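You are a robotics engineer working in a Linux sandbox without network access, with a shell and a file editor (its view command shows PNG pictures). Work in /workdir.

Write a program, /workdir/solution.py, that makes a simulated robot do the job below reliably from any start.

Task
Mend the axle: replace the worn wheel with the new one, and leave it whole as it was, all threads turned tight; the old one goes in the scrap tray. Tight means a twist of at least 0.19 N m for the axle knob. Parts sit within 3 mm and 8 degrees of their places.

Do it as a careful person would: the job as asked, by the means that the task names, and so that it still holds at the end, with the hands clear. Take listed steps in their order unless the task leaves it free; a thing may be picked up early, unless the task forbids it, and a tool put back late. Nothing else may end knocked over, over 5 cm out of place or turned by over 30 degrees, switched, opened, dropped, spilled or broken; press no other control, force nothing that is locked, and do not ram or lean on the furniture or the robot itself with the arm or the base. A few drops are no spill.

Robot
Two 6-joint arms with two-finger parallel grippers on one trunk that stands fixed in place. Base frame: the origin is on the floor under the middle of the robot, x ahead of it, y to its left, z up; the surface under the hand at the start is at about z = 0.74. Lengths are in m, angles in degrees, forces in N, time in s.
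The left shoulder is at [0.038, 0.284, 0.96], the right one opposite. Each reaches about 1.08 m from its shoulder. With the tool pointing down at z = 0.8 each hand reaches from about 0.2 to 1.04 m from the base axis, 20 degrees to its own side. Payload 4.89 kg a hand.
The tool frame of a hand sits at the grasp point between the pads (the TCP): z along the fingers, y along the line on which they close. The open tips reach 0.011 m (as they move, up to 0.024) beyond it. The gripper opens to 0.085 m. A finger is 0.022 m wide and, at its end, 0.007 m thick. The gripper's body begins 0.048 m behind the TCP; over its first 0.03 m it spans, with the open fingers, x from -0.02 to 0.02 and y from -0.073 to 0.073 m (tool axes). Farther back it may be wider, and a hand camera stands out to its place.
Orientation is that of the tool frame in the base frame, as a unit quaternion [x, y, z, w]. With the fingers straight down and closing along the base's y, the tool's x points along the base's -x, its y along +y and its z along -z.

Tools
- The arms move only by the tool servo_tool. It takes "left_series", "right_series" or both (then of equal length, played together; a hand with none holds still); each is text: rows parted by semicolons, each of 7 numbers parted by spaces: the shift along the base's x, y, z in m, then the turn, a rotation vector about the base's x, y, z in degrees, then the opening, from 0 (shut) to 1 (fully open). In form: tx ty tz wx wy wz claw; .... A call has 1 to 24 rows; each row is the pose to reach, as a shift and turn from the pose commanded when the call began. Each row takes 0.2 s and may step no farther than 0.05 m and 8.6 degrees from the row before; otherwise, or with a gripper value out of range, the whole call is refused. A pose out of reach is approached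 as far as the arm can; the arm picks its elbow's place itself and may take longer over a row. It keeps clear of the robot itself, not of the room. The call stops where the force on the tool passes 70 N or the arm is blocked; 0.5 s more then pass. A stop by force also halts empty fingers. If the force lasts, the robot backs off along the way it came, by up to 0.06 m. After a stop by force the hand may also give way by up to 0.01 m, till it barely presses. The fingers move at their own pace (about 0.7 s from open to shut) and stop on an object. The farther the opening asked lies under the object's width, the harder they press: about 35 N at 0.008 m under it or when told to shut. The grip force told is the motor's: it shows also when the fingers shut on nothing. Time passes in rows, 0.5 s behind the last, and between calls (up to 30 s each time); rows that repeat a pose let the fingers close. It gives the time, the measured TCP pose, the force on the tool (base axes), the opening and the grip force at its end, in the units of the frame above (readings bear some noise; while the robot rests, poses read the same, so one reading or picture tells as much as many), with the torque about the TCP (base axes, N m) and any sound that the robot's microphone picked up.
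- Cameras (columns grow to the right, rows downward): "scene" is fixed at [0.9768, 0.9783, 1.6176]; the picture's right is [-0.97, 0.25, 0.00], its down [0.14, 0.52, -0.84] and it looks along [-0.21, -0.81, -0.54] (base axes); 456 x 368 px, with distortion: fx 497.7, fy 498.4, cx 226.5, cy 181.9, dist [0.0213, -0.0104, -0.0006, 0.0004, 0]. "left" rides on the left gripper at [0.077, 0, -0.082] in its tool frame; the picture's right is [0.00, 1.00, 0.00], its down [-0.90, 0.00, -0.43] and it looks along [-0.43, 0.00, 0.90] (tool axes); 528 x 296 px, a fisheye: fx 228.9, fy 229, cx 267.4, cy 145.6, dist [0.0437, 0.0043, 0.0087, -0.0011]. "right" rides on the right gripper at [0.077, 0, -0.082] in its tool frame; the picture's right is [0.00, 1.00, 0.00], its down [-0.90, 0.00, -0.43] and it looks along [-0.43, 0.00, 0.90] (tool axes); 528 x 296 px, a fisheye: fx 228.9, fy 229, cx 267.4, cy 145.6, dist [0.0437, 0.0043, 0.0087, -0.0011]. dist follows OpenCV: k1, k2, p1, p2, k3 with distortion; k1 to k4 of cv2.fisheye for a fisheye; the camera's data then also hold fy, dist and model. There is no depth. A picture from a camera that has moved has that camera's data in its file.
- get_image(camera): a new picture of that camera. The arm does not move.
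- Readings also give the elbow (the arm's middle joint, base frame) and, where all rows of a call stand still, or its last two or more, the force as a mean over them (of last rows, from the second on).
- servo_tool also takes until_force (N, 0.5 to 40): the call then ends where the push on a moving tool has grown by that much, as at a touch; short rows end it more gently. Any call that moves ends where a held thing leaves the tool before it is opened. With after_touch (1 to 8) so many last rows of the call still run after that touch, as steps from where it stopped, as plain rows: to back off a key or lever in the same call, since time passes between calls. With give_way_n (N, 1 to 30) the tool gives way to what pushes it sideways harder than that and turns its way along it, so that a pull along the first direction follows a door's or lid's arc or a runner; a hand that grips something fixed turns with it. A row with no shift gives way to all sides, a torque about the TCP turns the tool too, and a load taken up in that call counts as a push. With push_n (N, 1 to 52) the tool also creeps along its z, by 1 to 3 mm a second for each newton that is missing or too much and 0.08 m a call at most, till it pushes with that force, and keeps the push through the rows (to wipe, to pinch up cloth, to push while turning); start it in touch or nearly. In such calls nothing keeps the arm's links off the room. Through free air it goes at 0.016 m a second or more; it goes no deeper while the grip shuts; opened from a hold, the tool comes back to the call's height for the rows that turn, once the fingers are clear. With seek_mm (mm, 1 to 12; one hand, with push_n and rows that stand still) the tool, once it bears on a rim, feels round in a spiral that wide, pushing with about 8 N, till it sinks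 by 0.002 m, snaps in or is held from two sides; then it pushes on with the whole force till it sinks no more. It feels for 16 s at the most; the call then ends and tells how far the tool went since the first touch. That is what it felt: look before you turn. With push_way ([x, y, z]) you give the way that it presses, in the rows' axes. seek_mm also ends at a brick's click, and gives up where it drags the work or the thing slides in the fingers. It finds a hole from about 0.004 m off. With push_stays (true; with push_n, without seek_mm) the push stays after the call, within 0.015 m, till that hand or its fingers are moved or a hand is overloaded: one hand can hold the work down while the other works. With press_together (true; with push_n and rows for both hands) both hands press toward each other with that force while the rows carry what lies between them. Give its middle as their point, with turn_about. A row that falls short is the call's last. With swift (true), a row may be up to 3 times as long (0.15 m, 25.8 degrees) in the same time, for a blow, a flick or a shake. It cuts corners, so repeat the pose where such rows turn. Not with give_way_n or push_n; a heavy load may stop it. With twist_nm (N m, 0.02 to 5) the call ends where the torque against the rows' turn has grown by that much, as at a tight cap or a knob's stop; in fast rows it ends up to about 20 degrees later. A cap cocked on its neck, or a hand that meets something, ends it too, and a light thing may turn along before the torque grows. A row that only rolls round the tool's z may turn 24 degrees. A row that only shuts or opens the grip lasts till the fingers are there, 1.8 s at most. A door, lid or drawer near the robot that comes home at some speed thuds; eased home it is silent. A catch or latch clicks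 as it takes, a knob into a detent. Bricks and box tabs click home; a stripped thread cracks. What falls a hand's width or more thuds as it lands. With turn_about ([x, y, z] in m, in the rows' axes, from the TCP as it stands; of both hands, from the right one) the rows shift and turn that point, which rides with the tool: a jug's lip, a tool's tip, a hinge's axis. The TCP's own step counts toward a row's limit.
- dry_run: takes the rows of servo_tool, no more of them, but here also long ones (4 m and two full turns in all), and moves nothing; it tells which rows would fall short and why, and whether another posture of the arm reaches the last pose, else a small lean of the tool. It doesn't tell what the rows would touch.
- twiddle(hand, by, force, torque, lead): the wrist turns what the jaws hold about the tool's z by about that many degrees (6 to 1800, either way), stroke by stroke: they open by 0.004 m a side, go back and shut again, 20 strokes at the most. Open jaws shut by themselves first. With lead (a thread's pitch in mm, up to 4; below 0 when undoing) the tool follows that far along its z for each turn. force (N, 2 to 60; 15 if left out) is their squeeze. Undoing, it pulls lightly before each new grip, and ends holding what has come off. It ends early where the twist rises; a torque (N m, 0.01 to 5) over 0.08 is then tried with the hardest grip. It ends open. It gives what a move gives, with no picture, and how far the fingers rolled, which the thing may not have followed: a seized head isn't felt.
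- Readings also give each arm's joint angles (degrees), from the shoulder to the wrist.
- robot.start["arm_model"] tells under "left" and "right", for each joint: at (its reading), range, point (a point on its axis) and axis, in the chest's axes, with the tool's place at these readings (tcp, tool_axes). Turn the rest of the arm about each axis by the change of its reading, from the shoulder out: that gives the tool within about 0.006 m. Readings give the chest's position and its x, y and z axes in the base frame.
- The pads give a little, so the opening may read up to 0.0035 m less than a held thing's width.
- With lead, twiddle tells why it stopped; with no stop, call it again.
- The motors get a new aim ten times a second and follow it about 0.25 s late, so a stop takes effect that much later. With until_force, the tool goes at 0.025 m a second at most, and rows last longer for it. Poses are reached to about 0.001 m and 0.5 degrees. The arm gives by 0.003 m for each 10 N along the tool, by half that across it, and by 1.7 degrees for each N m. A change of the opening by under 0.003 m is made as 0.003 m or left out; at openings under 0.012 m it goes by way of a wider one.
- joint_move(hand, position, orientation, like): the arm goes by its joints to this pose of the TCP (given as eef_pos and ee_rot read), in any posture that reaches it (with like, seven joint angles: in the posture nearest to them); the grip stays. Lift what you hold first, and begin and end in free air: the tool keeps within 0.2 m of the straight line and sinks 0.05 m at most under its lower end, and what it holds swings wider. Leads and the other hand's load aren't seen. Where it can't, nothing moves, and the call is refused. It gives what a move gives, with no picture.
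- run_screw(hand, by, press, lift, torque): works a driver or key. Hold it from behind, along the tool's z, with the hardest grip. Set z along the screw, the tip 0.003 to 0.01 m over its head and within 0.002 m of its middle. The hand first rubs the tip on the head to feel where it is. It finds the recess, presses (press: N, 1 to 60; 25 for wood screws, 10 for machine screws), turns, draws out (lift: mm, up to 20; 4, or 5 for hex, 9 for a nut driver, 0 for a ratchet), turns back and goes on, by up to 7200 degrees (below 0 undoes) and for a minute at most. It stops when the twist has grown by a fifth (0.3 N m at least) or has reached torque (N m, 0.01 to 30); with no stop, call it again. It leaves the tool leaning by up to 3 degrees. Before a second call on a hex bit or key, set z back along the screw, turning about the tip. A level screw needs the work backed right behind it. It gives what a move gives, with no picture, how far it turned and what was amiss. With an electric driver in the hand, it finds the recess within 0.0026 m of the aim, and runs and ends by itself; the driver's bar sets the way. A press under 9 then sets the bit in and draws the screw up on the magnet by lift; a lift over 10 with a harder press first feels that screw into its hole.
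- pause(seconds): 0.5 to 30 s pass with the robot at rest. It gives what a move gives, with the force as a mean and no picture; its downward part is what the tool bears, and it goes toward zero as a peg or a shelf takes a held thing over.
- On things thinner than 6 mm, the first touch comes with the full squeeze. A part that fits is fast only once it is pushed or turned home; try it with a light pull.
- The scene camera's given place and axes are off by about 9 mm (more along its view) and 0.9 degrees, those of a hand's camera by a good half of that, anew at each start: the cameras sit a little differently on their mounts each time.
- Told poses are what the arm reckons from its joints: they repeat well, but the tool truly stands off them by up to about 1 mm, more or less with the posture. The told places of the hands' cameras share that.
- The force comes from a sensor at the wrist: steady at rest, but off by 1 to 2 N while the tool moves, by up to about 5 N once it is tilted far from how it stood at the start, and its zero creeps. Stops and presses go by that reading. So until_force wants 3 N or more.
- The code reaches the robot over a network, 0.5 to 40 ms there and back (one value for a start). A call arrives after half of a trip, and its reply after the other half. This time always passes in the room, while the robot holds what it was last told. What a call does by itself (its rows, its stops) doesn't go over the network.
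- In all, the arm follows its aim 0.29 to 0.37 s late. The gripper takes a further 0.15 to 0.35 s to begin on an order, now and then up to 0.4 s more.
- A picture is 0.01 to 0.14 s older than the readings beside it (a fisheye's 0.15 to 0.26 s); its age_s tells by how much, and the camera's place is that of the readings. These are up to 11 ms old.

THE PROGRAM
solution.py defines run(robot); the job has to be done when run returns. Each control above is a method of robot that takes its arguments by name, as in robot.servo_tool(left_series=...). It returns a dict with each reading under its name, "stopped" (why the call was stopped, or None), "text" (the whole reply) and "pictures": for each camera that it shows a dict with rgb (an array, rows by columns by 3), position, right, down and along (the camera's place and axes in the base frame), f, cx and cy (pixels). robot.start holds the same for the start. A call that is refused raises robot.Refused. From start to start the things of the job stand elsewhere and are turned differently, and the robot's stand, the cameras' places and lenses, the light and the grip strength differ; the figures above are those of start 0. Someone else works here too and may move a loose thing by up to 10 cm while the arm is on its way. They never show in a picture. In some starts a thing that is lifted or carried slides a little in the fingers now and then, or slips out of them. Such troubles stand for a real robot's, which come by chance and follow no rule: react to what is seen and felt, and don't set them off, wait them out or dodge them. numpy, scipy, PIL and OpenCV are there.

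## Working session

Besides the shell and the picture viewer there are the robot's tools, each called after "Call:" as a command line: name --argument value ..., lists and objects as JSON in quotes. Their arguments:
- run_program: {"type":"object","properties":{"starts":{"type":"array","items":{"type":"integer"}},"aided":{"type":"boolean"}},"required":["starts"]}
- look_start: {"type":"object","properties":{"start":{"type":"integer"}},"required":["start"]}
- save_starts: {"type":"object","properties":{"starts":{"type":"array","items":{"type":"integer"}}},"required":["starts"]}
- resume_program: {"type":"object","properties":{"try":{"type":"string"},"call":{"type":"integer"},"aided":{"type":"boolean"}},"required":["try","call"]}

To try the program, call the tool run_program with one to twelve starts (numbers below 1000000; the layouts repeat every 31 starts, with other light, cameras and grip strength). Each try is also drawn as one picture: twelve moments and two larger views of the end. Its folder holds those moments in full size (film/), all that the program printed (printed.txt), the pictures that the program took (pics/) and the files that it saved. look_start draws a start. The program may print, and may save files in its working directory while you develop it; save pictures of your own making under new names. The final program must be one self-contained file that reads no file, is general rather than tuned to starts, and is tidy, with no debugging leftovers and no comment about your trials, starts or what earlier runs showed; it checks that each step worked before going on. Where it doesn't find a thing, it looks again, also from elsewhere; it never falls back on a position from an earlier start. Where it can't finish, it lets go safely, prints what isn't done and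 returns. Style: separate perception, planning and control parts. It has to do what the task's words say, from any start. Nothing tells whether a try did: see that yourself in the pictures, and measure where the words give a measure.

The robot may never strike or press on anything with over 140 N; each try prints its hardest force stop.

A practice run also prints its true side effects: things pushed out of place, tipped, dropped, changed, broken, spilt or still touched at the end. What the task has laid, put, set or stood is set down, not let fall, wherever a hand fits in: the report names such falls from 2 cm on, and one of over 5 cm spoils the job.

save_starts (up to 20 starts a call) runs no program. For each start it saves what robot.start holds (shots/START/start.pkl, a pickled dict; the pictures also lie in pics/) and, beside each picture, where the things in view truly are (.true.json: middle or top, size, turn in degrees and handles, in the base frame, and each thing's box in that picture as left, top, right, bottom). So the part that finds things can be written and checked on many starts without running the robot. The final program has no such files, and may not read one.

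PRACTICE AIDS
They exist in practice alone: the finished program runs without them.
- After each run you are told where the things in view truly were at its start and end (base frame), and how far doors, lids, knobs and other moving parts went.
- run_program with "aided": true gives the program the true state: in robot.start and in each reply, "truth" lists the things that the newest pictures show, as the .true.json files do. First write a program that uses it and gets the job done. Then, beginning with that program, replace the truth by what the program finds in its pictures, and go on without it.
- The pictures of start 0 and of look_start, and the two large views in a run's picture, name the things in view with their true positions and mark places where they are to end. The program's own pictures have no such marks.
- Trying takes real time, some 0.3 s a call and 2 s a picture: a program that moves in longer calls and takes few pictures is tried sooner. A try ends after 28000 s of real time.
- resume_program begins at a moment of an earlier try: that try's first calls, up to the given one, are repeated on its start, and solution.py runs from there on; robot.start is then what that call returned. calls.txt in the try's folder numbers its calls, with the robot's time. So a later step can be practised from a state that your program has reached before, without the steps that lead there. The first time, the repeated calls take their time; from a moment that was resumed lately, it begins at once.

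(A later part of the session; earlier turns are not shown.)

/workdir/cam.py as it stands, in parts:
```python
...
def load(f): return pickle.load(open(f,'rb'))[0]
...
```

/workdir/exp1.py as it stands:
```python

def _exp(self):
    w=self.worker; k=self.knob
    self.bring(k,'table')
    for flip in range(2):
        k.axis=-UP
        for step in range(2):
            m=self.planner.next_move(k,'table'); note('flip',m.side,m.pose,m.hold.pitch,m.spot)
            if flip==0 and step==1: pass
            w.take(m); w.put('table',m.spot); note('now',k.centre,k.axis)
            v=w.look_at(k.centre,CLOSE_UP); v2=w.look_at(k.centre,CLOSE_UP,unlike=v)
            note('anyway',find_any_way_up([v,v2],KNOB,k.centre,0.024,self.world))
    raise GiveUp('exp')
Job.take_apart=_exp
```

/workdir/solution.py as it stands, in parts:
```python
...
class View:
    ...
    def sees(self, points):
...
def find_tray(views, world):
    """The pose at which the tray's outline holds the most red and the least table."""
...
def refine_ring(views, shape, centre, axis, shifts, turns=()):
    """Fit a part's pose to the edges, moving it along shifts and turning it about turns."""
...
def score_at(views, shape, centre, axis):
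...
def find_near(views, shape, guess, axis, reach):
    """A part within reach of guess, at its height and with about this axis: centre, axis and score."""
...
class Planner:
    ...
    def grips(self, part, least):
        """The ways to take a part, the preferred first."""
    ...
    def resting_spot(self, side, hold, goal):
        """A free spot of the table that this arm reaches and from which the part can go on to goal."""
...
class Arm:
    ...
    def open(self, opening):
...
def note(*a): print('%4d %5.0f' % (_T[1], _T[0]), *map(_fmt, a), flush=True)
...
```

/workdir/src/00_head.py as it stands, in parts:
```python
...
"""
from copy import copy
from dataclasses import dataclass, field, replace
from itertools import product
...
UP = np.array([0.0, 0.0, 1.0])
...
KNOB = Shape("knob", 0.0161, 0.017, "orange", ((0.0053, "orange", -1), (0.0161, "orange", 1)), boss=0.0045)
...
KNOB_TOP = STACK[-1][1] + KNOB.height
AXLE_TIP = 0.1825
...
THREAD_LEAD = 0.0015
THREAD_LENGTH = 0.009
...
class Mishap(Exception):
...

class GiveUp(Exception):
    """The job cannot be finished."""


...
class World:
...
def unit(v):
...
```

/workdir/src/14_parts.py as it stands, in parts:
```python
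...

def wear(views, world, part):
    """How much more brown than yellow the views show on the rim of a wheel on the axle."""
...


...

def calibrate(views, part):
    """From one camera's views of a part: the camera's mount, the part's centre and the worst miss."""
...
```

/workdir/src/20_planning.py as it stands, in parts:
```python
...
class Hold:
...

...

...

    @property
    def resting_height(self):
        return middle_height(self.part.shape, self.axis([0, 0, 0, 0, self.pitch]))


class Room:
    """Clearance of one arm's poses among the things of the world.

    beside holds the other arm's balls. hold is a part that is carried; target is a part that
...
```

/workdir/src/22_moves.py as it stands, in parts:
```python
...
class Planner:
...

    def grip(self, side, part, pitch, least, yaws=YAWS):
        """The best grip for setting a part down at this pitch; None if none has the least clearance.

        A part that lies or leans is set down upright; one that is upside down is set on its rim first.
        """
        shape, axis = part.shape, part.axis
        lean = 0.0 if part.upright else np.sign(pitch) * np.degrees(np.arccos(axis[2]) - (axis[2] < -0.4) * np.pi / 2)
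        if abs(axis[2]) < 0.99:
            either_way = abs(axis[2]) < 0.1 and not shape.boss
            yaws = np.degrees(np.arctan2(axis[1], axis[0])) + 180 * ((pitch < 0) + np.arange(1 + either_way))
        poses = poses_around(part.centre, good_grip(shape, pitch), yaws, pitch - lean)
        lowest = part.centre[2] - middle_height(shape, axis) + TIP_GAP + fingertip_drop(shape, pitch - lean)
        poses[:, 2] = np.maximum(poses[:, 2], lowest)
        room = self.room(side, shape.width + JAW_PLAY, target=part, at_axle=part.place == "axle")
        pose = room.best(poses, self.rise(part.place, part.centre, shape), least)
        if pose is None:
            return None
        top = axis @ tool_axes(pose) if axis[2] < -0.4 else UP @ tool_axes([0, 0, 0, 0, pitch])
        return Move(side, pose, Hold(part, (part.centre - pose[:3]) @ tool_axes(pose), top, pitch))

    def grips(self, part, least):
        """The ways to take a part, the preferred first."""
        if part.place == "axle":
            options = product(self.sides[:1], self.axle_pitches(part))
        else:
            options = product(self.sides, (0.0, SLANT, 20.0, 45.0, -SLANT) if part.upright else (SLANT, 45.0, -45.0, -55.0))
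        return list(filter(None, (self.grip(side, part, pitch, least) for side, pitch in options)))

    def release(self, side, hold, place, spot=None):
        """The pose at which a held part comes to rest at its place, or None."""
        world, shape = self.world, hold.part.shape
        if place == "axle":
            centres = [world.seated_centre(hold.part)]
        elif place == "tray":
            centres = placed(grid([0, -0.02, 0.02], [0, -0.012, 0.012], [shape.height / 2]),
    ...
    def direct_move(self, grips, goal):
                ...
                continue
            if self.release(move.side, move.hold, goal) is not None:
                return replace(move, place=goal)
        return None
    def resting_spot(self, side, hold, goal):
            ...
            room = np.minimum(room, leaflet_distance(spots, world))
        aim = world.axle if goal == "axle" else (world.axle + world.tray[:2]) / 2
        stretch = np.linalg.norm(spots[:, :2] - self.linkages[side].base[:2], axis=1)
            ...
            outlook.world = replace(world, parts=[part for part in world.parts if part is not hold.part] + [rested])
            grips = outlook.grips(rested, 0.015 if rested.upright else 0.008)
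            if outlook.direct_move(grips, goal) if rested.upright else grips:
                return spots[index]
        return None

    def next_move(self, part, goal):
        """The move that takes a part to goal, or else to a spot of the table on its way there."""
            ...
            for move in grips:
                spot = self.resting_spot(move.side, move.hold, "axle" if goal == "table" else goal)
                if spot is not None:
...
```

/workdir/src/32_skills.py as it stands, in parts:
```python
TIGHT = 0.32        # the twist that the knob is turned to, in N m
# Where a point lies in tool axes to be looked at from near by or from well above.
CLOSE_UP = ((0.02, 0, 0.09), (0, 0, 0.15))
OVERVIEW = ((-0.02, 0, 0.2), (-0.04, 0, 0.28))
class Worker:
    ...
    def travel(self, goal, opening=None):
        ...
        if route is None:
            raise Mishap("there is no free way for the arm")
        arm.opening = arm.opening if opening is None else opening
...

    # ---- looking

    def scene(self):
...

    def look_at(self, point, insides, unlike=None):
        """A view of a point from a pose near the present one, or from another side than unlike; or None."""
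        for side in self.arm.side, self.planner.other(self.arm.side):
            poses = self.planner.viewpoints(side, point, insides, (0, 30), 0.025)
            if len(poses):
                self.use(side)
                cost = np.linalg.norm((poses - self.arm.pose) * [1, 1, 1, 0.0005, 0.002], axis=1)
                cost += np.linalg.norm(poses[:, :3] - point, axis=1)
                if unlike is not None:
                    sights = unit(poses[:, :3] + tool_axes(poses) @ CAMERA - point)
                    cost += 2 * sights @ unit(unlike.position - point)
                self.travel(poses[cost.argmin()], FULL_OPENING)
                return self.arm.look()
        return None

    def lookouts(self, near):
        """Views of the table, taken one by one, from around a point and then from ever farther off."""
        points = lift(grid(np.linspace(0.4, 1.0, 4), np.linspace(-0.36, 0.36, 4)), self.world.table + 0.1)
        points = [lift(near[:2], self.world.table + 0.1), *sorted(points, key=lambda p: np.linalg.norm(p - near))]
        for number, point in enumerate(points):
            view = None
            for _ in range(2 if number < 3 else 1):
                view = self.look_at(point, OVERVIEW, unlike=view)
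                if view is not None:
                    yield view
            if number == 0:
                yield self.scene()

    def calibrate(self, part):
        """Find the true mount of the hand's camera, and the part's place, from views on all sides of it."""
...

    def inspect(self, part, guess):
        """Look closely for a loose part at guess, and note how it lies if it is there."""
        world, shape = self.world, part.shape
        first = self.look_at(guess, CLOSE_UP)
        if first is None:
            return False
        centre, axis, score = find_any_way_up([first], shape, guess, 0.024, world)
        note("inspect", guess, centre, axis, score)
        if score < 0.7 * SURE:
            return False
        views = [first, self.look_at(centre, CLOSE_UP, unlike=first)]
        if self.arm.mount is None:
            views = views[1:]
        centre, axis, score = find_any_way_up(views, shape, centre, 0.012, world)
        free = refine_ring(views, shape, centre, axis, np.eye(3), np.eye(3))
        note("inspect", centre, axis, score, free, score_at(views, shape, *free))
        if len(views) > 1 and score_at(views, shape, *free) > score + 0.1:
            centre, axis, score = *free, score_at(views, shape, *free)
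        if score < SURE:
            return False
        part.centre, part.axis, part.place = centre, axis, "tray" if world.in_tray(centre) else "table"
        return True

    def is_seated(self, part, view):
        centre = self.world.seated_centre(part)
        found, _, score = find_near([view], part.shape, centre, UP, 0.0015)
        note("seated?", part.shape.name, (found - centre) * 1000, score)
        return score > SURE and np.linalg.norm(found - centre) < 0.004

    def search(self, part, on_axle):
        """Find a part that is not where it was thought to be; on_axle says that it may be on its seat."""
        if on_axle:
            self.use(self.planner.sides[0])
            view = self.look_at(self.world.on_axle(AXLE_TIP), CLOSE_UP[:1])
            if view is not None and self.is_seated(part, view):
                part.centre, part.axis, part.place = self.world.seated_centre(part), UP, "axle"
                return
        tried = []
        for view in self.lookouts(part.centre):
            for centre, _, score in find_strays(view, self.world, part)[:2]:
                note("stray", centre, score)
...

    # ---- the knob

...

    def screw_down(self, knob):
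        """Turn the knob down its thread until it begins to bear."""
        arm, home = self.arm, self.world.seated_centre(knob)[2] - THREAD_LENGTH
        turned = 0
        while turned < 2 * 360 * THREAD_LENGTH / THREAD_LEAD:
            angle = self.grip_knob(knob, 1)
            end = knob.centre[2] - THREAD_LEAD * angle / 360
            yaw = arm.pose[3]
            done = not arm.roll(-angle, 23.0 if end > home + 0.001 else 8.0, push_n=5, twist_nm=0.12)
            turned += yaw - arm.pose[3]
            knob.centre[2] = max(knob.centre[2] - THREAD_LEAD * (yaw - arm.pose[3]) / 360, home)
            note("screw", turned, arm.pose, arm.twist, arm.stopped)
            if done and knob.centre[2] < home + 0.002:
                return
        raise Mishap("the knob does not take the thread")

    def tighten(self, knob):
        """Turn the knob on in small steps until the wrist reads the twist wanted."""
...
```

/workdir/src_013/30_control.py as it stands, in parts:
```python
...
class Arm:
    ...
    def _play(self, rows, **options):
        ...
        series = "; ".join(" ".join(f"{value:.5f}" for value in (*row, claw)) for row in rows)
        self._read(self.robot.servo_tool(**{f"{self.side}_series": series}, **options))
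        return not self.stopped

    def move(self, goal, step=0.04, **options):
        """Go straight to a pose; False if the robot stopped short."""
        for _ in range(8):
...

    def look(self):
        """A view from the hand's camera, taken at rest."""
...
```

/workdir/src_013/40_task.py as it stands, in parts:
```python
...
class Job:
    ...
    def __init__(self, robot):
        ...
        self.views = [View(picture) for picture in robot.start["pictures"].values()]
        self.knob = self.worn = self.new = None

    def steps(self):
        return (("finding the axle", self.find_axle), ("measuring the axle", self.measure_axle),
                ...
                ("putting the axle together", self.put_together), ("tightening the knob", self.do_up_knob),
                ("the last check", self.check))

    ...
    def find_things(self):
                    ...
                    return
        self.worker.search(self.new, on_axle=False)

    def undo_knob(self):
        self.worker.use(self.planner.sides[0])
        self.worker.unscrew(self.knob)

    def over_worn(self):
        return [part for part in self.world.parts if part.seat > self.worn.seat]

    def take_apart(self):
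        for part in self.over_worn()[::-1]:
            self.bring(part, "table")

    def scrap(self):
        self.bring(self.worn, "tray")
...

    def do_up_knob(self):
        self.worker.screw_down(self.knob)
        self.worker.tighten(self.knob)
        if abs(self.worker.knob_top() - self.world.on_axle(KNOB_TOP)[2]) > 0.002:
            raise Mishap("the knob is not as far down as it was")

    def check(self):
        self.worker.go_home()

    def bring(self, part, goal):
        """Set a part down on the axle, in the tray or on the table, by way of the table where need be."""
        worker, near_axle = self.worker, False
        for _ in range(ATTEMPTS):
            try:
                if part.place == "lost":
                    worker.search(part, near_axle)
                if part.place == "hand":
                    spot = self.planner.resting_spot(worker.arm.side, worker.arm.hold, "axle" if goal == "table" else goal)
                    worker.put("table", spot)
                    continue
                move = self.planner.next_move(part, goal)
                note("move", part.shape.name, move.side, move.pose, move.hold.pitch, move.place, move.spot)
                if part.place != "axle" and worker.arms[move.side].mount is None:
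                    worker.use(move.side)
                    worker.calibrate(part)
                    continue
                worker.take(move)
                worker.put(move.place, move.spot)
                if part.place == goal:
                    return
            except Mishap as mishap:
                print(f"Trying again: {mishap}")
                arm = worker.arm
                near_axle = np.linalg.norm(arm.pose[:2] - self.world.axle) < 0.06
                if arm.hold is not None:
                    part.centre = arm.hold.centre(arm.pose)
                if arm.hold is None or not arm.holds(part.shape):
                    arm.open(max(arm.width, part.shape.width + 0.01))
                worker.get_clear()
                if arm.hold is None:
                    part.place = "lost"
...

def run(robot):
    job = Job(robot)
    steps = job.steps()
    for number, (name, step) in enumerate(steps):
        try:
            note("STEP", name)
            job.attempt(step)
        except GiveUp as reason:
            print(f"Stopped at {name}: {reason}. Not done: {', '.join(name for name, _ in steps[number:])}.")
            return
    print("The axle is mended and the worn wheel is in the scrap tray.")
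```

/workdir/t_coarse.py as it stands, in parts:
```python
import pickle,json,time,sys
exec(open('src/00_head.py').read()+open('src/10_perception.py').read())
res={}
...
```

Call:
resume_program --try "013_start52" --call 68 --aided true

```text
start 52: the program ran to its end; ended at 411 s after 127 calls; force stops 0; side effects: none; picture: runs/014_start52/film.png
truly, at the start (base frame, m): wheel middle [0.85, 0.15, 0.789], turned -90.0 degrees; wheel middle [0.773, 0.015, 0.749], turned -170.0 degrees; long spacer middle [0.85, 0.15, 0.844], turned -90.0 degrees; wheel middle [0.85, 0.15, 0.867], turned -90.0 degrees; wheel middle [0.85, 0.15, 0.899], turned -90.0 degrees; axle knob middle [0.85, 0.15, 0.918], turned -90.0 degrees; worn wheel middle [0.85, 0.15, 0.821], turned -90.0 degrees; scrap tray top [0.958, -0.17, 0.744], turned -61.0 degrees
truly, at the end (base frame, m): wheel middle [0.85, 0.15, 0.789], turned -90.0 degrees; short spacer middle [0.85, 0.15, 0.805], turned -90.0 degrees; wheel middle [0.773, 0.015, 0.749], turned -170.0 degrees; long spacer middle [0.85, 0.15, 0.844], turned -90.0 degrees; wheel middle [0.85, 0.15, 0.867], turned -90.0 degrees; short spacer middle [0.85, 0.15, 0.883], turned -90.0 degrees; wheel middle [0.85, 0.15, 0.899], turned -90.0 degrees; axle knob middle [0.726, 0.253, 0.757], turned -91.0 degrees; worn wheel middle [0.85, 0.15, 0.821], turned -90.0 degrees; scrap tray top [0.958, -0.17, 0.744], turned -61.0 degrees; axle leaflet middle [1.204, 0.242, 0.873], turned -88.0 degrees
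b table [0.3806 -0.4932 -0.3001]
  81   180 flip left [0.7306 0.1933 0.7645 75 -55] 35 [0.7252 0.2504 0.74]
  85   185 confirm knob [0.7254 0.1744 0.7485] [-0.2647 -0.4849 0] 0.9916
  92   198 slide knob 1
  94   203 put knob table [0.364 -0.5932 0.1194]
  96   207 now [0.7256 0.2498 0.7561] [1 -0 -0]
 102   216 anyway ([0.7254 0.2466 0.7561], [-1 0.0003 0], 0.7131)
Trying again: no arm has a way to move the knob
Trying again: no arm has a way to move the knob
 107   237 stray [0.7234 0.2466 0.7561] 0.7906
 110   240 inspect [0.7234 0.2466 0.7561] [0.7247 0.2459 0.7561] [-0.9998 -0.0176 0] 0.7309
 114   248 inspect [0.7259 0.2472 0.7561] [-0.9999 0.0156 0] 0.7228 ([0.7255 0.2469 0.7572], [-0.9997 0.0189 -0.0178]) 0.7452
 114   248 move knob left [0.708 0.2475 0.7679 -0.8911 45] -45 table [0.7252 0.1754 0.74]
 117   252 confirm knob [0.7285 0.2465 0.7561] [2.58 -0.742 0] 0.7712
 124   265 slide knob -1.5
 126   270 put knob table [0.436 0.9155 -1.719]
 128   274 flip left [0.7306 0.1946 0.7645 75 -55] 35 [0.7252 0.2504 0.74]
 131   277 confirm knob [0.7262 0.1765 0.7485] [0.5117 0.3115 0] 0.9857
 138   290 slide knob 0.5
 140   295 put knob table [0.0832 0.3068 0.4393]
 142   299 now [0.7253 0.2507 0.7561] [1 -0 -0]
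 148   307 anyway ([0.7259 0.2494 0.7561], [-0.9996 0.0289 0], 0.7412)
Trying again: no arm has a way to move the knob
Trying again: no arm has a way to move the knob
 153   330 stray [0.7242 0.249 0.7561] 0.7925
 156   333 inspect [0.7242 0.249 0.7561] [0.725 0.249 0.7561] [-0.9991 -0.0417 0] 0.7317
 160   341 inspect [0.7262 0.2501 0.7561] [-1 0.0057 0] 0.7461 ([0.7258 0.2498 0.7571], [-0.9998 0.0051 -0.0214]) 0.7652
 160   341 move knob left [0.7083 0.2502 0.7679 -0.3242 45] -45 table [0.7252 0.1754 0.74]
 163   345 confirm knob [0.7289 0.2496 0.7561] [2.75 -0.5644 0] 0.7832
 170   358 slide knob -1.5
 172   363 put knob table [-0.4473 -0.0896 -2.107]
 174   367 flip left [0.7297 0.1937 0.7645 75 -55] 35 [0.7252 0.2504 0.74]
 177   370 confirm knob [0.7252 0.1756 0.7485] [0.4533 0.2999 0] 0.9833
 184   383 slide knob 0.5
 186   388 put knob table [0.6113 0.2068 -0.0227]
 188   392 now [0.7259 0.2506 0.7561] [1 -0 -0]
 194   400 anyway ([0.7258 0.2536 0.7561], [-0.9987 0.051 0], 0.7437)
Trying again: no arm has a way to move the knob
Stopped at taking the axle apart: it failed three times. Not done: taking the axle apart, scrapping the worn wheel, putting the axle together, tightening the knob, the last check.
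real 368 s, sim 411 s, calls 195
```

```bash
cd /workdir && cat > dbg.py <<'E'
"""replay a run with its own solution.py until a function is called for the n-th time at/after a call; returns namespace and self"""
import pickle,sys,io,contextlib,types
class Stop(BaseException): pass
def until(run,cls,name,call,src=None):
    m=types.ModuleType('sol'); sys.modules['sol']=m; ns=m.__dict__
    exec(src or open(f'runs/{run}/solution.py').read(),ns)
    old=pickle.load(open(f'runs/{run}/log.pkl','rb')); got=[]
    f=getattr(ns[cls],name)
    def g(*a,**k):
        if ns['_T'][1]>=call: got.append(a); raise Stop()
        return f(*a,**k)
    setattr(ns[cls],name,g)
    r=ns['_Recorder'](None,old,len(old)-1)
    with contextlib.redirect_stdout(io.StringIO()):
        try: ns['_run'](r)
        except Stop: pass
    setattr(ns[cls],name,f)
    return ns,got[0]
E
python3 - <<'E'
from dbg import *
ns,(pl,k,goal)=until('014_start52','Planner','next_move',100)
print(k)
for least in (0.008,-0.002):
    g=pl.grips(k,least); print(least,[(m.side,m.pose,m.hold.pitch) for m in g])
    for m in g: print(pl.resting_spot(m.side,m.hold,'axle'))
E
```

```text
Part(shape=Shape(name='knob', radius=0.0161, height=0.017, colour='orange', circles=((0.0053, 'orange', -1), (0.0161, 'orange', 1)), rounding=0.0, boss=0.0045), seat=0.169, place='table', centre=array([0.7256, 0.2498, 0.7561]), axis=array([ 1., -0., -0.]))
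0.008 [('left', array([  0.7435,   0.2498,   0.7679,   0.    , -45.    ]), 45.0)]
None
-0.002 [('left', array([  0.7435,   0.2498,   0.7679,   0.    , -45.    ]), 45.0)]
None
```

View /workdir/runs/014_start52/film.png

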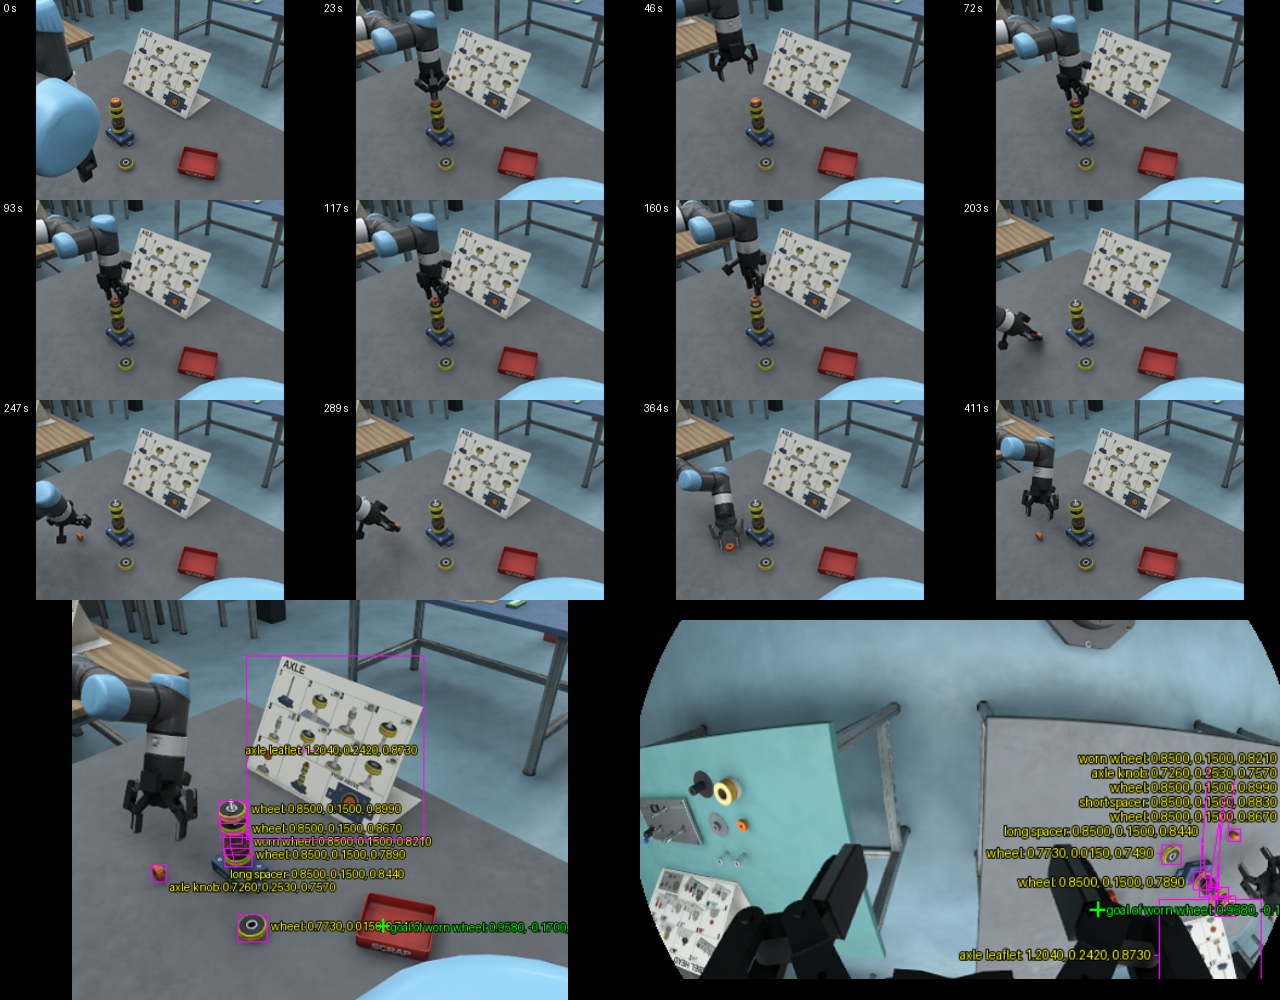

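```bash
cd /workdir && cat > t_moved.py <<'E'
"""things that jump while no hand is near, in aided runs"""
import pickle,sys,numpy as np
np.set_printoptions(precision=3,suppress=True)
for run in sys.argv[1:]:
    l=pickle.load(open(f'{run}/log.pkl','rb')); prev=None; state=None
    for n,(name,kw,r) in enumerate(l):
        ps=state
        if 'left_eef_pos' in r: state=r
        if 'truth' not in r: continue
        cur=[(t['name'],np.array(t['centre']),t['tilt']) for t in r['truth'] if 'centre' in t]
        if prev and name!='get_image':
            for (a,p,_),(b,q,ti) in zip(prev,cur):
                hands=[np.array(s[k+'_eef_pos']) for s in (ps,state) for k in ('left','right')]
                if a==b and np.linalg.norm(p-q)>0.004 and min(np.linalg.norm(h-q) for h in hands[2:])>0.035:
                    print(run,n,a,p,'->',q,'tilt',ti,'hands',*hands)
        prev=cur
E
python3 t_moved.py runs/013_*; grep -n -B3 -A10 "Trying" runs/013_start54/printed.txt runs/013_start52/printed.txt | cut -c1-200
```

```text
runs/013_start39 345 wheel [ 0.833 -0.164  0.951] -> [ 0.811 -0.257  0.757] tilt 158 hands [0.45  0.546 1.151] [ 0.833 -0.164  0.97 ] [0.45  0.546 1.151] [ 0.776 -0.35   0.812]
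runs/013_start39 345 axle knob [ 0.775 -0.25   0.748] -> [ 0.771 -0.248  0.748] tilt 0 hands [0.45  0.546 1.151] [ 0.833 -0.164  0.97 ] [0.45  0.546 1.151] [ 0.776 -0.35   0.812]
runs/013_start39 346 wheel [ 0.811 -0.257  0.757] -> [ 0.814 -0.262  0.749] tilt 180 hands [0.45  0.546 1.151] [ 0.776 -0.35   0.812] [0.45  0.546 1.151] [ 0.776 -0.35   0.812]
runs/013_start54 317 wheel [ 0.451 -0.2    0.749] -> [ 0.446 -0.185  0.749] tilt 0 hands [0.45  0.546 1.151] [ 0.527 -0.328  1.118] [0.45  0.546 1.15 ] [ 0.452 -0.201  0.813]
runs/013_start54 318 wheel [ 0.446 -0.185  0.749] -> [ 0.425 -0.121  0.749] tilt 0 hands [0.45  0.546 1.15 ] [ 0.452 -0.201  0.813] [0.45  0.546 1.151] [ 0.452 -0.201  0.813]
runs/013_start54/printed.txt-88- 315   609 seated? short spacer [-0.5962 -0.6354 0] 0.8032
runs/013_start54/printed.txt-89- 315   609 move wheel right [0.4515 -0.2006 0.7629 -22.5 0] 0 axle None
runs/013_start54/printed.txt-90- 319   616 confirm wheel [0.4409 -0.218 0.7491] [-10.56 -17.38 0] 0.03239
runs/013_start54/printed.txt:91:Trying again: the wheel is not where it was
runs/013_start54/printed.txt-92- 324   621 stray [0.4239 -0.1222 0.7491] 0.9137
runs/013_start54/printed.txt-93- 327   625 inspect [0.4239 -0.1222 0.7491] [0.4263 -0.1209 0.7491] [0 0 1] 0.9928
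runs/013_start54/printed.txt-94- 330   630 inspect [0.426 -0.1208 0.7491] [0 0 1] 0.888 ([0.4263 -0.1211 0.7482], [-0.0131 0.0082 0.9999]) 0.9149
runs/013_start54/printed.txt-95- 330   630 move wheel right [0.426 -0.1208 0.7629 -22.5 0] 0 axle None
runs/013_start54/printed.txt-96- 333   633 confirm wheel [0.4256 -0.1204 0.7491] [-0.4069 0.3882 0] 0.956
runs/013_start54/printed.txt-97- 338   639 held wheel [0.5323 -0.8813] -1.869 0.8477
runs/013_start54/printed.txt-98- 344   650 held wheel [0.9029 -1.536] -3.859 0.7453
runs/013_start54/printed.txt-99- 348   658 thread [-0.4024 0.0436 -0.4006] False
runs/013_start54/printed.txt-100- 348   658 put wheel axle [-0.4024 0.0436 -0.4006]
runs/013_start54/printed.txt-101- 352   664 seated? wheel [-0.5276 -0.1821 0] 0.8696
```

```bash
cd /workdir && python3 - <<'E'
def sub(f,a,b,n=1):
    s=open(f).read(); assert s.count(a)>=1,(f,a); assert n!=1 or s.count(a)==1,(f,a,s.count(a)); open(f,'w').write(s.replace(a,b))
def between(f,a,b,new):
    s=open(f).read(); i=s.index(a); j=s.index(b,i) if b else len(s); open(f,'w').write(s[:i]+new+s[j:])
sub('src/00_head.py','from copy import copy\n','from contextlib import suppress\nfrom copy import copy\n')
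sub('src/20_planning.py','''    @property
    def resting_height(self):
        return middle_height(self.part.shape, self.axis([0, 0, 0, 0, self.pitch]))
''','''    @property
    def resting_axis(self):
        return self.axis([0, 0, 0, 0, self.pitch])

    @property
    def resting_height(self):
        return middle_height(self.part.shape, self.resting_axis)
''')
f='src/22_moves.py'
between(f,'    def grip(self','    def release(self','''    def grip(self, side, part, pitch, least, yaws=YAWS):
        """The best grip for setting a part down at this pitch; None if none has the least clearance.

        At pitch 0 the part stays as it is. At the others a part that lies or leans is set
        down upright, and one that is upside down is set on its rim.
        """
        shape, axis = part.shape, part.axis
        overturned = axis[2] < -0.4
        lean = 0.0 if part.upright else np.sign(pitch) * (np.degrees(np.arccos(axis[2])) - 90 * overturned)
        if abs(axis[2]) < 0.99:
            either_way = pitch == 0 or abs(axis[2]) < 0.1 and not shape.boss
            yaws = np.degrees(np.arctan2(axis[1], axis[0])) + 180 * ((pitch < 0) + np.arange(1 + either_way))
        poses = poses_around(part.centre, good_grip(shape, pitch), yaws, pitch - lean)
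        lowest = part.centre[2] - middle_height(shape, axis) + TIP_GAP + fingertip_drop(shape, pitch - lean)
        poses[:, 2] = np.maximum(poses[:, 2], lowest)
        room = self.room(side, shape.width + JAW_PLAY, target=part, at_axle=part.place == "axle")
        pose = room.best(poses, self.rise(part.place, part.centre, shape), least)
        if pose is None:
            return None
        ends_upright = part.upright or pitch != 0 and not overturned
        top = UP @ tool_axes([0, 0, 0, 0, pitch]) if ends_upright else axis @ tool_axes(pose)
        return Move(side, pose, Hold(part, (part.centre - pose[:3]) @ tool_axes(pose), top, pitch))

    def grips(self, part, least):
        """The ways to take a part, the preferred first."""
        if part.place == "axle":
            options = product(self.sides[:1], self.axle_pitches(part))
        elif part.upright:
            options = product(self.sides, (0.0, SLANT, 20.0, -SLANT))
        else:
            options = [*product(self.sides, (SLANT, 41.0, -49.0, -55.0)), *product(self.sides, (0.0,))]
        return list(filter(None, (self.grip(side, part, pitch, least) for side, pitch in options)))

''')
sub(f,'''            if self.release(move.side, move.hold, goal) is not None:
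                return replace(move, place=goal)''','''            if move.hold.resting_axis[2] > 0.99 and self.release(move.side, move.hold, goal) is not None:
                return replace(move, place=goal)''')
sub(f,'''            grips = outlook.grips(rested, 0.015 if rested.upright else 0.008)
            if outlook.direct_move(grips, goal) if rested.upright else grips:
''','''            grips = outlook.grips(rested, 0.015 if rested.upright else 0.01)
            if outlook.direct_move(grips, goal) if rested.upright else any(move.hold.pitch for move in grips):
''')
sub(f,'''        aim = world.axle if goal == "axle" else (world.axle + world.tray[:2]) / 2''','''        goal = "axle" if goal == "table" else goal
        aim = world.axle if goal == "axle" else (world.axle + world.tray[:2]) / 2''')
sub(f,'''move.hold, "axle" if goal == "table" else goal)''','''move.hold, goal)''')
sub(f,'''    def next_move(''','''    def strike_spot(self, spot):
        self.spots = self.spots[np.linalg.norm(self.spots - spot, axis=1) > 0.06]

    def next_move(''')
sub('src/14_parts.py','''def wear(''','''def gone_parts(view, world):
    """The loose parts that a view should show at their places but does not."""
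    return [part for part in world.loose_parts()
            if np.linalg.norm(part.centre - view.position) < 0.4 and view.sees(part.centre) > 0.9
            and in_sight(view.position, part.centre, world)
            and find_near([view], part.shape, part.centre, part.axis, 0.009)[2] < 0.6 * SURE]


def seat_score(views, world, part):
    """How well the views show a part on its seat on the axle."""
    centre = world.seated_centre(part)
    fits = [find_near([view], part.shape, centre, UP, 0.0015) for view in views]
    return np.mean([score * (np.linalg.norm(found - centre) < 0.004) for found, _, score in fits])


def wear(''')
f='src/30_control.py'
sub(f,'''        self._read(self.robot.servo_tool(**{f"{self.side}_series": series}, **options))
''','''        try:
            self._read(self.robot.servo_tool(**{f"{self.side}_series": series}, **options))
        except self.robot.Refused as refusal:
            raise Mishap(f"the robot refused a move: {refusal}") from None
''')
f='src/32_skills.py'
sub(f,'''    # ---- looking
''','''    def retire(self):
        """Set down what is held, if need be right where the hand is, and go home."""
        arm = self.arm
        with suppress(Mishap):
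            if arm.hold is not None:
                self.put_aside("table")
        with suppress(Mishap):
            if arm.hold is not None:
                arm.feel(arm.pose[2] - self.world.table)
            arm.open(max(arm.width, min(arm.width + JAW_PLAY, FULL_OPENING)))
            self.get_clear()
            self.go_home()

    # ---- looking
''')
between(f,'    def look_at(','    def calibrate(','''    def look_at(self, point, insides, unlike=None):
        """A view of a point from a pose near the present one, or from another side than unlike."""
        for side in self.arm.side, self.planner.other(self.arm.side):
            poses = self.planner.viewpoints(side, point, insides, (0, 30), 0.025)
            if len(poses):
                self.use(side)
                cost = np.linalg.norm((poses - self.arm.pose) * [1, 1, 1, 0.0005, 0.002], axis=1)
                cost += np.linalg.norm(poses[:, :3] - point, axis=1)
                if unlike is not None:
                    sights = unit(poses[:, :3] + tool_axes(poses) @ CAMERA - point)
                    cost += 2 * sights @ unit(unlike.position - point)
                self.travel(poses[cost.argmin()], FULL_OPENING)
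                return self.arm.look()
        raise OutOfReach("no hand has room to look there")

    def lookouts(self, near):
        """Views of the table, taken one by one, from around a point and then from ever farther off."""
        points = lift(grid(np.linspace(0.4, 1.0, 4), np.linspace(-0.36, 0.36, 4)), self.world.table + 0.1)
        points = [lift(near[:2], self.world.table + 0.1), *sorted(points, key=lambda p: np.linalg.norm(p - near))]
        for number, point in enumerate(points):
            with suppress(OutOfReach):
                view = self.look_at(point, OVERVIEW)
                yield view
                if number < 3:
                    yield self.look_at(point, OVERVIEW, unlike=view)
            if number == 0:
                yield self.scene()

''')
sub(f,'raise Mishap("there is no free way for the arm")','raise OutOfReach("there is no free way for the arm")')
sub('src/00_head.py','''class GiveUp(''','''class OutOfReach(Mishap):
    """The arm has no way to a place; nothing was moved."""


class GiveUp(''')
between(f,'    def inspect(','    # ---- the knob','''    def inspect(self, part, guess):
        """Look closely for a loose part at guess, and note how it lies if it is there."""
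        world, shape = self.world, part.shape
        first = self.look_at(guess, CLOSE_UP)
        centre, axis, score = find_any_way_up([first], shape, guess, 0.024, world)
        note("inspect", guess, centre, axis, score)
        if score < 0.7 * SURE:
            return False
        views = [first, self.look_at(centre, CLOSE_UP, unlike=first)]
        if self.arm.mount is None:
            views = views[1:]
        centre, axis, score = find_any_way_up(views, shape, centre, 0.012, world)
        free = refine_ring(views, shape, centre, axis, np.eye(3), np.eye(3))
        note("inspect", centre, axis, score, free, score_at(views, shape, *free))
        if len(views) > 1 and score_at(views, shape, *free) > score + 0.1:
            centre, axis, score = *free, score_at(views, shape, *free)
        if score < SURE:
            return False
        part.centre, part.axis, part.place = centre, axis, "tray" if world.in_tray(centre) else "table"
        return True

    def fell_on_axle(self, part):
        """Whether a part that left the jaws by the axle is on its seat."""
        tip = self.world.on_axle(AXLE_TIP)
        if np.linalg.norm(part.centre[:2] - tip[:2]) > 0.15 or part.centre[2] < self.world.table + 0.06:
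            return False
        self.use(self.planner.sides[0])
        first = self.look_at(tip, CLOSE_UP[:1])
        score = seat_score([first, self.look_at(tip, CLOSE_UP[:1], unlike=first)], self.world, part)
        note("on axle?", score)
        return score > SEATED

    def search(self, part):
        """Find a part that is not where it was thought to be, and note which of its neighbours are gone too."""
        world = self.world
        if self.fell_on_axle(part):
            part.centre, part.axis, part.place = world.seated_centre(part), UP, "axle"
            return
        for _ in range(2):
            tried = []
            for number, view in enumerate(self.lookouts(part.centre)):
                for other in gone_parts(view, world) if number == 0 else ():
                    note("gone", other.shape.name, other.centre)
                    other.place = "lost"
                for centre, _, score in find_strays(view, world, part)[:2]:
                    note("stray", centre, score)
                    if all(np.linalg.norm(centre - spot) > 0.02 for spot in tried):
                        tried.append(centre)
                        with suppress(OutOfReach):
                            if self.inspect(part, centre):
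                                return
        raise GiveUp(f"the {part.shape.name} is nowhere to be seen")

    # ---- handling

    def take(self, move):
        """Grip a part and lift it clear of its place."""
        part, planner = move.hold.part, self.planner
        self.use(move.side)
        arm, shape = self.arm, part.shape
        rise = planner.rise(part.place, part.centre, shape)
        self.travel(shifted(move.pose, rise * UP), shape.width + JAW_PLAY)
        if part.place != "axle":
            centre, axis, score = find_near([arm.look()], shape, part.centre, part.axis, 0.018)
            note("confirm", shape.name, centre, (centre - part.centre) * 1000, score)
            if score < SURE:
                raise Mishap(f"the {shape.name} is not where it was")
            part.centre, part.axis = centre, axis
            move = planner.grip(arm.side, part, move.hold.pitch, -0.004, move.pose[3:4])
            if move is None:
                raise Mishap(f"there is no room to grip the {shape.name}")
        if not arm.move(shifted(move.pose, rise * UP)) or not arm.move(move.pose, step=0.007, until_force=GUARD):
            raise Mishap(f"the hand met something on its way to the {shape.name}: {arm.stopped}")
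        arm.grip(shape)
        arm.hold = replace(move.hold, middle=(part.centre - arm.pose[:3]) @ tool_axes(arm.pose) * [1, 0, 1])
        part.place = "hand"
        if not arm.rise(rise) or not arm.holds(shape):
            raise Mishap(f"the {shape.name} did not come up: {arm.stopped}")

    def follow_slide(self, view):
        """See whether the held part has slid in the jaws, and reckon with that from here on."""
        arm, hold = self.arm, self.arm.hold
        arm.check_hold()
        slide = find_slide(view, hold.part.shape, hold.centre(arm.pose), hold.axis(arm.pose))
        note("slide", hold.part.shape.name, slide * 1000)
        if abs(slide) > 0.0027:
            hold.middle = hold.middle + slide * UP @ tool_axes(arm.pose)

    def hover(self, place, spot):
        """Bring the held part over its place; gives the pose at which it will come to rest."""
        arm = self.arm
        pose = self.planner.release(arm.side, arm.hold, place, spot)
        if pose is None:
            raise Mishap(f"there is no room to put the {arm.hold.part.shape.name} down")
        self.travel(shifted(pose, self.planner.rise(place, arm.hold.centre(pose), arm.hold.part.shape) * UP))
        return pose

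    def put(self, place, spot=None):
        """Set the held part down on the axle, in the tray or at a spot of the table."""
        arm, hold, part = self.arm, self.arm.hold, self.arm.hold.part
        self.hover(place, spot)
        view = arm.look()
        self.follow_slide(view)
        if place == "tray":
            self.follow_tray(view)
        pose = self.hover(place, spot)
        above, centre = arm.pose[2], hold.centre(pose)
        if place == "axle":
            self.thread_on(pose)
        elif not self.set_down(pose):
            if spot is not None:
                self.planner.strike_spot(spot)
            raise Mishap(f"the {part.shape.name} did not come to rest where it should")
        note("put", part.shape.name, place, (arm.pose - pose)[:3] * 1000)
        part.centre, part.axis, part.place = centre, hold.axis(pose), place
        arm.open(part.shape.width + self.planner.release_play(place))
        if not arm.rise(above - arm.pose[2]):
            raise Mishap(f"the hand caught on something as it left the {part.shape.name}")

    def put_aside(self, goal):
        spot = self.planner.resting_spot(self.arm.side, self.arm.hold, goal)
        if spot is None:
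            raise Mishap("there is no free spot on the table")
        self.put("table", spot)

    def follow_tray(self, view):
        """Place the tray anew from over it, going after it if it has been moved."""
        for _ in range(4):
            tray = find_tray([view], self.world)
            tray = find_tray([self.scene()], self.world) if tray is None else tray
            note("tray", self.world.tray, tray)
            if tray is None:
                break
            moved = np.linalg.norm(tray[:2] - self.world.tray[:2])
            self.world.tray = tray
            if moved < 0.012:
                return
            self.hover("tray", None)
            view = self.arm.look()
        raise Mishap("the tray is not where it was")

    def is_down(self, pose):
        """Whether the held part, or else the fingertips under it, are as low as the part would be at pose."""
        arm, hold = self.arm, self.arm.hold
        arm.check_hold()
        shape, over = hold.part.shape, arm.pose[2] - pose[2]
        ground = hold.centre(pose)[2] - hold.resting_height
        if over < 0.0025 or arm.pose[2] - fingertip_drop(shape, arm.pose[4]) < ground + TIP_GAP + 0.0015:
            return True
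        if over > SLIDE:
            return False
        slide = find_slide(arm.look(), shape, hold.centre(arm.pose), hold.axis(arm.pose))
        note("down?", over * 1000, slide * 1000)
        return abs(over + slide) < 0.003

    def set_down(self, pose):
        """Lower the held part until it bears; False if that is not on the ground, where the hand is at pose."""
        return self.arm.feel(self.arm.pose[2] - pose[2], beyond=SLIDE) and self.is_down(pose)

    def thread_on(self, pose):
        """Bring the held part down over the axle's tip and on to its seat, where the hand is at pose."""
        arm, shape = self.arm, self.arm.hold.part.shape
        over_tip = arm.hold.centre(arm.pose)[2] - shape.height / 2 - self.world.on_axle(AXLE_TIP)[2]
        arm.move(np.r_[pose[:2], arm.pose[2] - over_tip + 0.012, pose[3:]], step=0.007, until_force=TOUCH)
        touched = arm.feel(0.012, beyond=0.004)
        for _ in range(3):
            if not touched:
                arm.feel(arm.pose[2] - pose[2], beyond=SLIDE, force=GUARD)
            note("thread", (arm.pose - pose)[:3] * 1000, touched)
            if self.is_down(pose):
                return
            arm.seek()
            note("seek", (arm.pose - pose)[:3] * 1000, arm.stopped)
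            touched = False
        raise Mishap(f"the {shape.name} does not go down to its seat")

''')
sub(f,'''TIGHT = 0.32        # the twist that the knob is turned to, in N m
''','''TIGHT = 0.32        # the twist that the knob is turned to, in N m
SEATED = 0.52       # the ring score from which on a part counts as seen on the axle
''')
between(f,'    def screw_down(','    def tighten(','''    def screw_down(self, knob):
        """Turn the knob down its thread until it begins to bear."""
        arm, home = self.arm, self.world.seated_centre(knob)[2] - THREAD_LENGTH
        turned = snags = 0
        while turned < 2 * 360 * THREAD_LENGTH / THREAD_LEAD and snags < 3:
            angle = self.grip_knob(knob, 1)
            end = knob.centre[2] - THREAD_LEAD * angle / 360
            yaw = arm.pose[3]
            bears = not arm.roll(-angle, 23.0 if end > home + 0.001 else 8.0, push_n=5, twist_nm=0.12)
            turned, snags = turned + yaw - arm.pose[3], snags + bears
            knob.centre[2] = max(knob.centre[2] - THREAD_LEAD * (yaw - arm.pose[3]) / 360, home)
            note("screw", turned, arm.pose, arm.twist, arm.stopped)
            if bears and knob.centre[2] < home + 0.002:
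                return
        raise Mishap("the knob does not take the thread")

''')
sub('src/30_control.py','''    def look(self):''','''    def check_hold(self):
        if not self.holds(self.hold.part.shape):
            raise Mishap(f"the {self.hold.part.shape.name} has left the jaws")

    def look(self):''')
f='src/40_task.py'
sub(f,'''        self.knob = self.worn = self.new = None
''','''        self.knob = self.worn = self.new = None
        self.failures = 0   # of the present step
''')
sub(f,'self.worker.search(self.new, on_axle=False)','self.worker.search(self.new)')
between(f,'    def undo_knob(','    def over_worn(','''    def undo_knob(self):
        """Unscrew the knob; after a failure, first feel whether it is on the axle and how high."""
        worker, knob = self.worker, self.knob
        worker.use(self.planner.sides[0])
        if self.failures:
            knob.centre = lift(self.world.axle, worker.knob_top() - KNOB.height / 2)
        if knob.centre[2] < self.world.on_axle(KNOB_TOP - KNOB.height / 2 - 0.002)[2]:
            knob.place = "lost"
        else:
            worker.unscrew(knob)

''')
between(f,'    def do_up_knob(','def run(','''    def do_up_knob(self):
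        """Screw the knob down and tight; after a failure, first take it off and put it on anew."""
        worker, knob = self.worker, self.knob
        if self.failures:
            self.undo_knob()
            self.bring(knob, "table")
            self.bring(knob, "axle")
        worker.use(self.planner.sides[0])
        worker.screw_down(knob)
        worker.tighten(knob)
        if abs(worker.knob_top() - self.world.on_axle(KNOB_TOP)[2]) > 0.002:
            raise Mishap("the knob is not as far down as it was")

    def check_tray(self):
        """See that the worn wheel is in the tray, and put it back if it is not."""
        world, worn = self.world, self.worn
        view = self.worker.look_at(worn.centre, OVERVIEW)
        tray = find_tray([view], world)
        world.tray = world.tray if tray is None else tray
        centre, _, score = find_near([view], worn.shape, worn.centre, worn.axis, 0.03)
        note("in tray?", tray, centre, score)
        if score < SURE or not world.in_tray(centre):
            worn.place = "lost"
            self.bring(worn, "tray")

    def bring(self, part, goal):
        """Set a part down on the axle, in the tray or on the table, by way of the table where need be."""
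        for _ in range(ATTEMPTS):
            if part.place == goal:
                return
            try:
                self.advance(part, goal)
            except Mishap as mishap:
                print(f"Trying again: {mishap}")
                self.recover(part)
        if part.place != goal:
            raise GiveUp(f"the {part.shape.name} could not be put in its place")

    def advance(self, part, goal):
        """Do the next thing that brings a part nearer to its goal."""
        worker = self.worker
        if part.place == "hand":
            return worker.put_aside(goal)
        while lost := [other for other in (part, *self.world.parts) if other.place == "lost"]:
            worker.search(lost[0])
        if part.place == goal:
            return None
        move = self.planner.next_move(part, goal)
        note("move", part.shape.name, move.side, move.pose, move.hold.pitch, move.place, move.spot)
        worker.use(move.side)
        if worker.arm.mount is None:
            return worker.calibrate(part)
        worker.take(move)
        return worker.put(move.place, move.spot)

    def recover(self, part):
        """Get the hand clear after a mishap; a part that is neither held nor on the axle must be looked for."""
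        arm = self.worker.arm
        if arm.hold is not None:
            part.centre = arm.hold.centre(arm.pose)
        if arm.hold is None or not arm.holds(part.shape):
            arm.open(max(arm.width, part.shape.width + 0.01))
        self.worker.get_clear()
        if arm.hold is None and part.place != "axle":
            part.place = "lost"

    def attempt(self, step):
        for self.failures in range(3):
            try:
                return step()
            except Mishap as mishap:
                print(f"Trying again: {mishap}")
                self.worker.arm.open(FULL_OPENING)
                self.worker.get_clear()
        raise GiveUp("it failed three times")


''')
sub(f,'("the last check", self.check))','("checking the tray", self.check_tray))')
between(f,'def run(',None,'''def run(robot):
    job = Job(robot)
    steps = job.steps()
    outcome = "The axle is mended and the worn wheel is in the scrap tray."
    for number, (name, step) in enumerate(steps):
        try:
            note("STEP", name)
            job.attempt(step)
        except (GiveUp, Mishap) as reason:
            outcome = f"Stopped at {name}: {reason}. Not done: {', '.join(name for name, _ in steps[number:])}."
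            break
    job.worker.retire()
    print(outcome)


''')
E
./build.sh 013_start52 68 && cat exp1.py >> solution.py; python3 -c "import ast;ast.parse(open('solution.py').read())"; python3 -m pyflakes solution.py 2>&1 | head
```

```text
python3.13: No module named pyflakes
```

Call:
resume_program --try "013_start52" --call 68 --aided true

```text
start 52: the program ran to its end; ended at 333 s after 99 calls; force stops 0; side effects: none; picture: runs/015_start52/film.png
truly, at the start (base frame, m): wheel middle [0.85, 0.15, 0.789], turned -90.0 degrees; wheel middle [0.773, 0.015, 0.749], turned -170.0 degrees; long spacer middle [0.85, 0.15, 0.844], turned -90.0 degrees; wheel middle [0.85, 0.15, 0.867], turned -90.0 degrees; wheel middle [0.85, 0.15, 0.899], turned -90.0 degrees; axle knob middle [0.85, 0.15, 0.918], turned -90.0 degrees; worn wheel middle [0.85, 0.15, 0.821], turned -90.0 degrees; scrap tray top [0.958, -0.17, 0.744], turned -61.0 degrees
truly, at the end (base frame, m): wheel middle [0.85, 0.15, 0.789], turned -90.0 degrees; short spacer middle [0.85, 0.15, 0.805], turned -90.0 degrees; wheel middle [0.773, 0.015, 0.749], turned -170.0 degrees; long spacer middle [0.85, 0.15, 0.844], turned -90.0 degrees; wheel middle [0.85, 0.15, 0.867], turned -90.0 degrees; short spacer middle [0.85, 0.15, 0.883], turned -90.0 degrees; wheel middle [0.85, 0.15, 0.899], turned -90.0 degrees; axle knob middle [0.724, 0.175, 0.748], turned 17.0 degrees; worn wheel middle [0.85, 0.15, 0.821], turned -90.0 degrees; scrap tray top [0.958, -0.17, 0.744], turned -61.0 degrees
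8502 0.1504 0.9173] 0.308
  30    47 STEP finding the wheels and the tray
  30    47 things [1.206 0.2404 -90] [0.961 -0.174 -59] [0.8502 0.1504 0] (-2.916, 2.367, -3.635, -4.006)
  30    47 new [0.7731 0.0171 0.749] [0 0 1] 0.8531
  30    47 STEP undoing the knob
  34    66 unscrew 320 [0.8496 0.1497 0.9358 150.5 -0.2216] -0.04 0.0329
  39    77 unscrew 640 [0.8506 0.1493 0.9374 150.8 -0.2506] -0.02 0.0337
  44    88 unscrew 960 [0.85 0.1499 0.9386 150.3 -0.0586] -0.04 0.0337
  49    99 unscrew 1280 [0.8503 0.1494 0.9398 150.5 0.0816] -0.04 0.0329
  54   110 unscrew 1600 [0.8505 0.1496 0.9418 150.6 -0.14] -0.03 0.0337
  59   122 unscrew 1920 [0.8506 0.1493 0.9428 150.6 -0.0874] -0.04 0.034
  64   133 unscrew 2240 [0.85 0.1501 0.944 150.5 -0.28] -0.03 0.0333
  68   140 STEP taking the axle apart
  68   140 move knob left [0.8502 0.1504 0.9435 -7.5 0] 0 table [0.7252 0.1754 0.74]
  77   170 slide knob 0
  79   174 put knob table [-0.1426 0.0868 -0.3]
  81   179 flip left [0.7301 0.1938 0.7645 75 -55] 35 [0.7252 0.2754 0.74]
  85   185 confirm knob [0.7248 0.1752 0.7485] [-0.3501 -0.1927 0] 0.9917
  92   198 slide knob 0
  94   202 put knob table [0.1958 -0.0932 0.2557]
  96   206 now [0.7252 0.2754 0.7561] [1 -0 -0]
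 102   215 anyway ([0.7252 0.2753 0.7561], [-0.9997 0.0257 0], 0.7754)
 102   215 flip left [0.7437 0.2754 0.7662 0 -49] 41 [0.7252 0.1754 0.74]
 106   223 confirm knob [0.7196 0.2751 0.7561] [-5.588 -0.2626 0] 0.679
 113   236 slide knob 0
 115   240 put knob table [0.1721 0.0477 -1.956]
 117   245 now [0.7252 0.1754 0.7485] [0 -0 1]
 123   252 anyway ([0.7249 0.1761 0.7485], [0 0 -1], 0.9515)
 123   252 flip left [0.7301 0.1938 0.7645 75 -55] 35 [0.7252 0.2754 0.74]
 127   260 confirm knob [0.7252 0.1754 0.7485] [0.0182 0.0381 0] 0.8754
 134   273 slide knob 1.5
 136   277 put knob table [0.749 0.2068 1.144]
 138   282 now [0.7252 0.2754 0.7561] [1 -0 -0]
 144   290 anyway ([0.7253 0.2707 0.7561], [0.9998 -0.0191 0], 0.7025)
 144   290 flip left [0.7437 0.2754 0.7662 0 -49] 41 [0.7252 0.1754 0.74]
 148   299 confirm knob [0.7242 0.2711 0.7561] [-0.9993 -4.254 0] 0.833
 155   311 slide knob 1.5
 157   316 put knob table [-0.5998 -0.5297 -1.399]
 159   320 now [0.7252 0.1754 0.7485] [0 -0 1]
 165   327 anyway ([0.7239 0.1762 0.7485], [0 0 1], 0.9818)
Stopped at taking the axle apart: exp. Not done: taking the axle apart, scrapping the worn wheel, putting the axle together, tightening the knob, checking the tray.
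real 248 s, sim 333 s, calls 167
```

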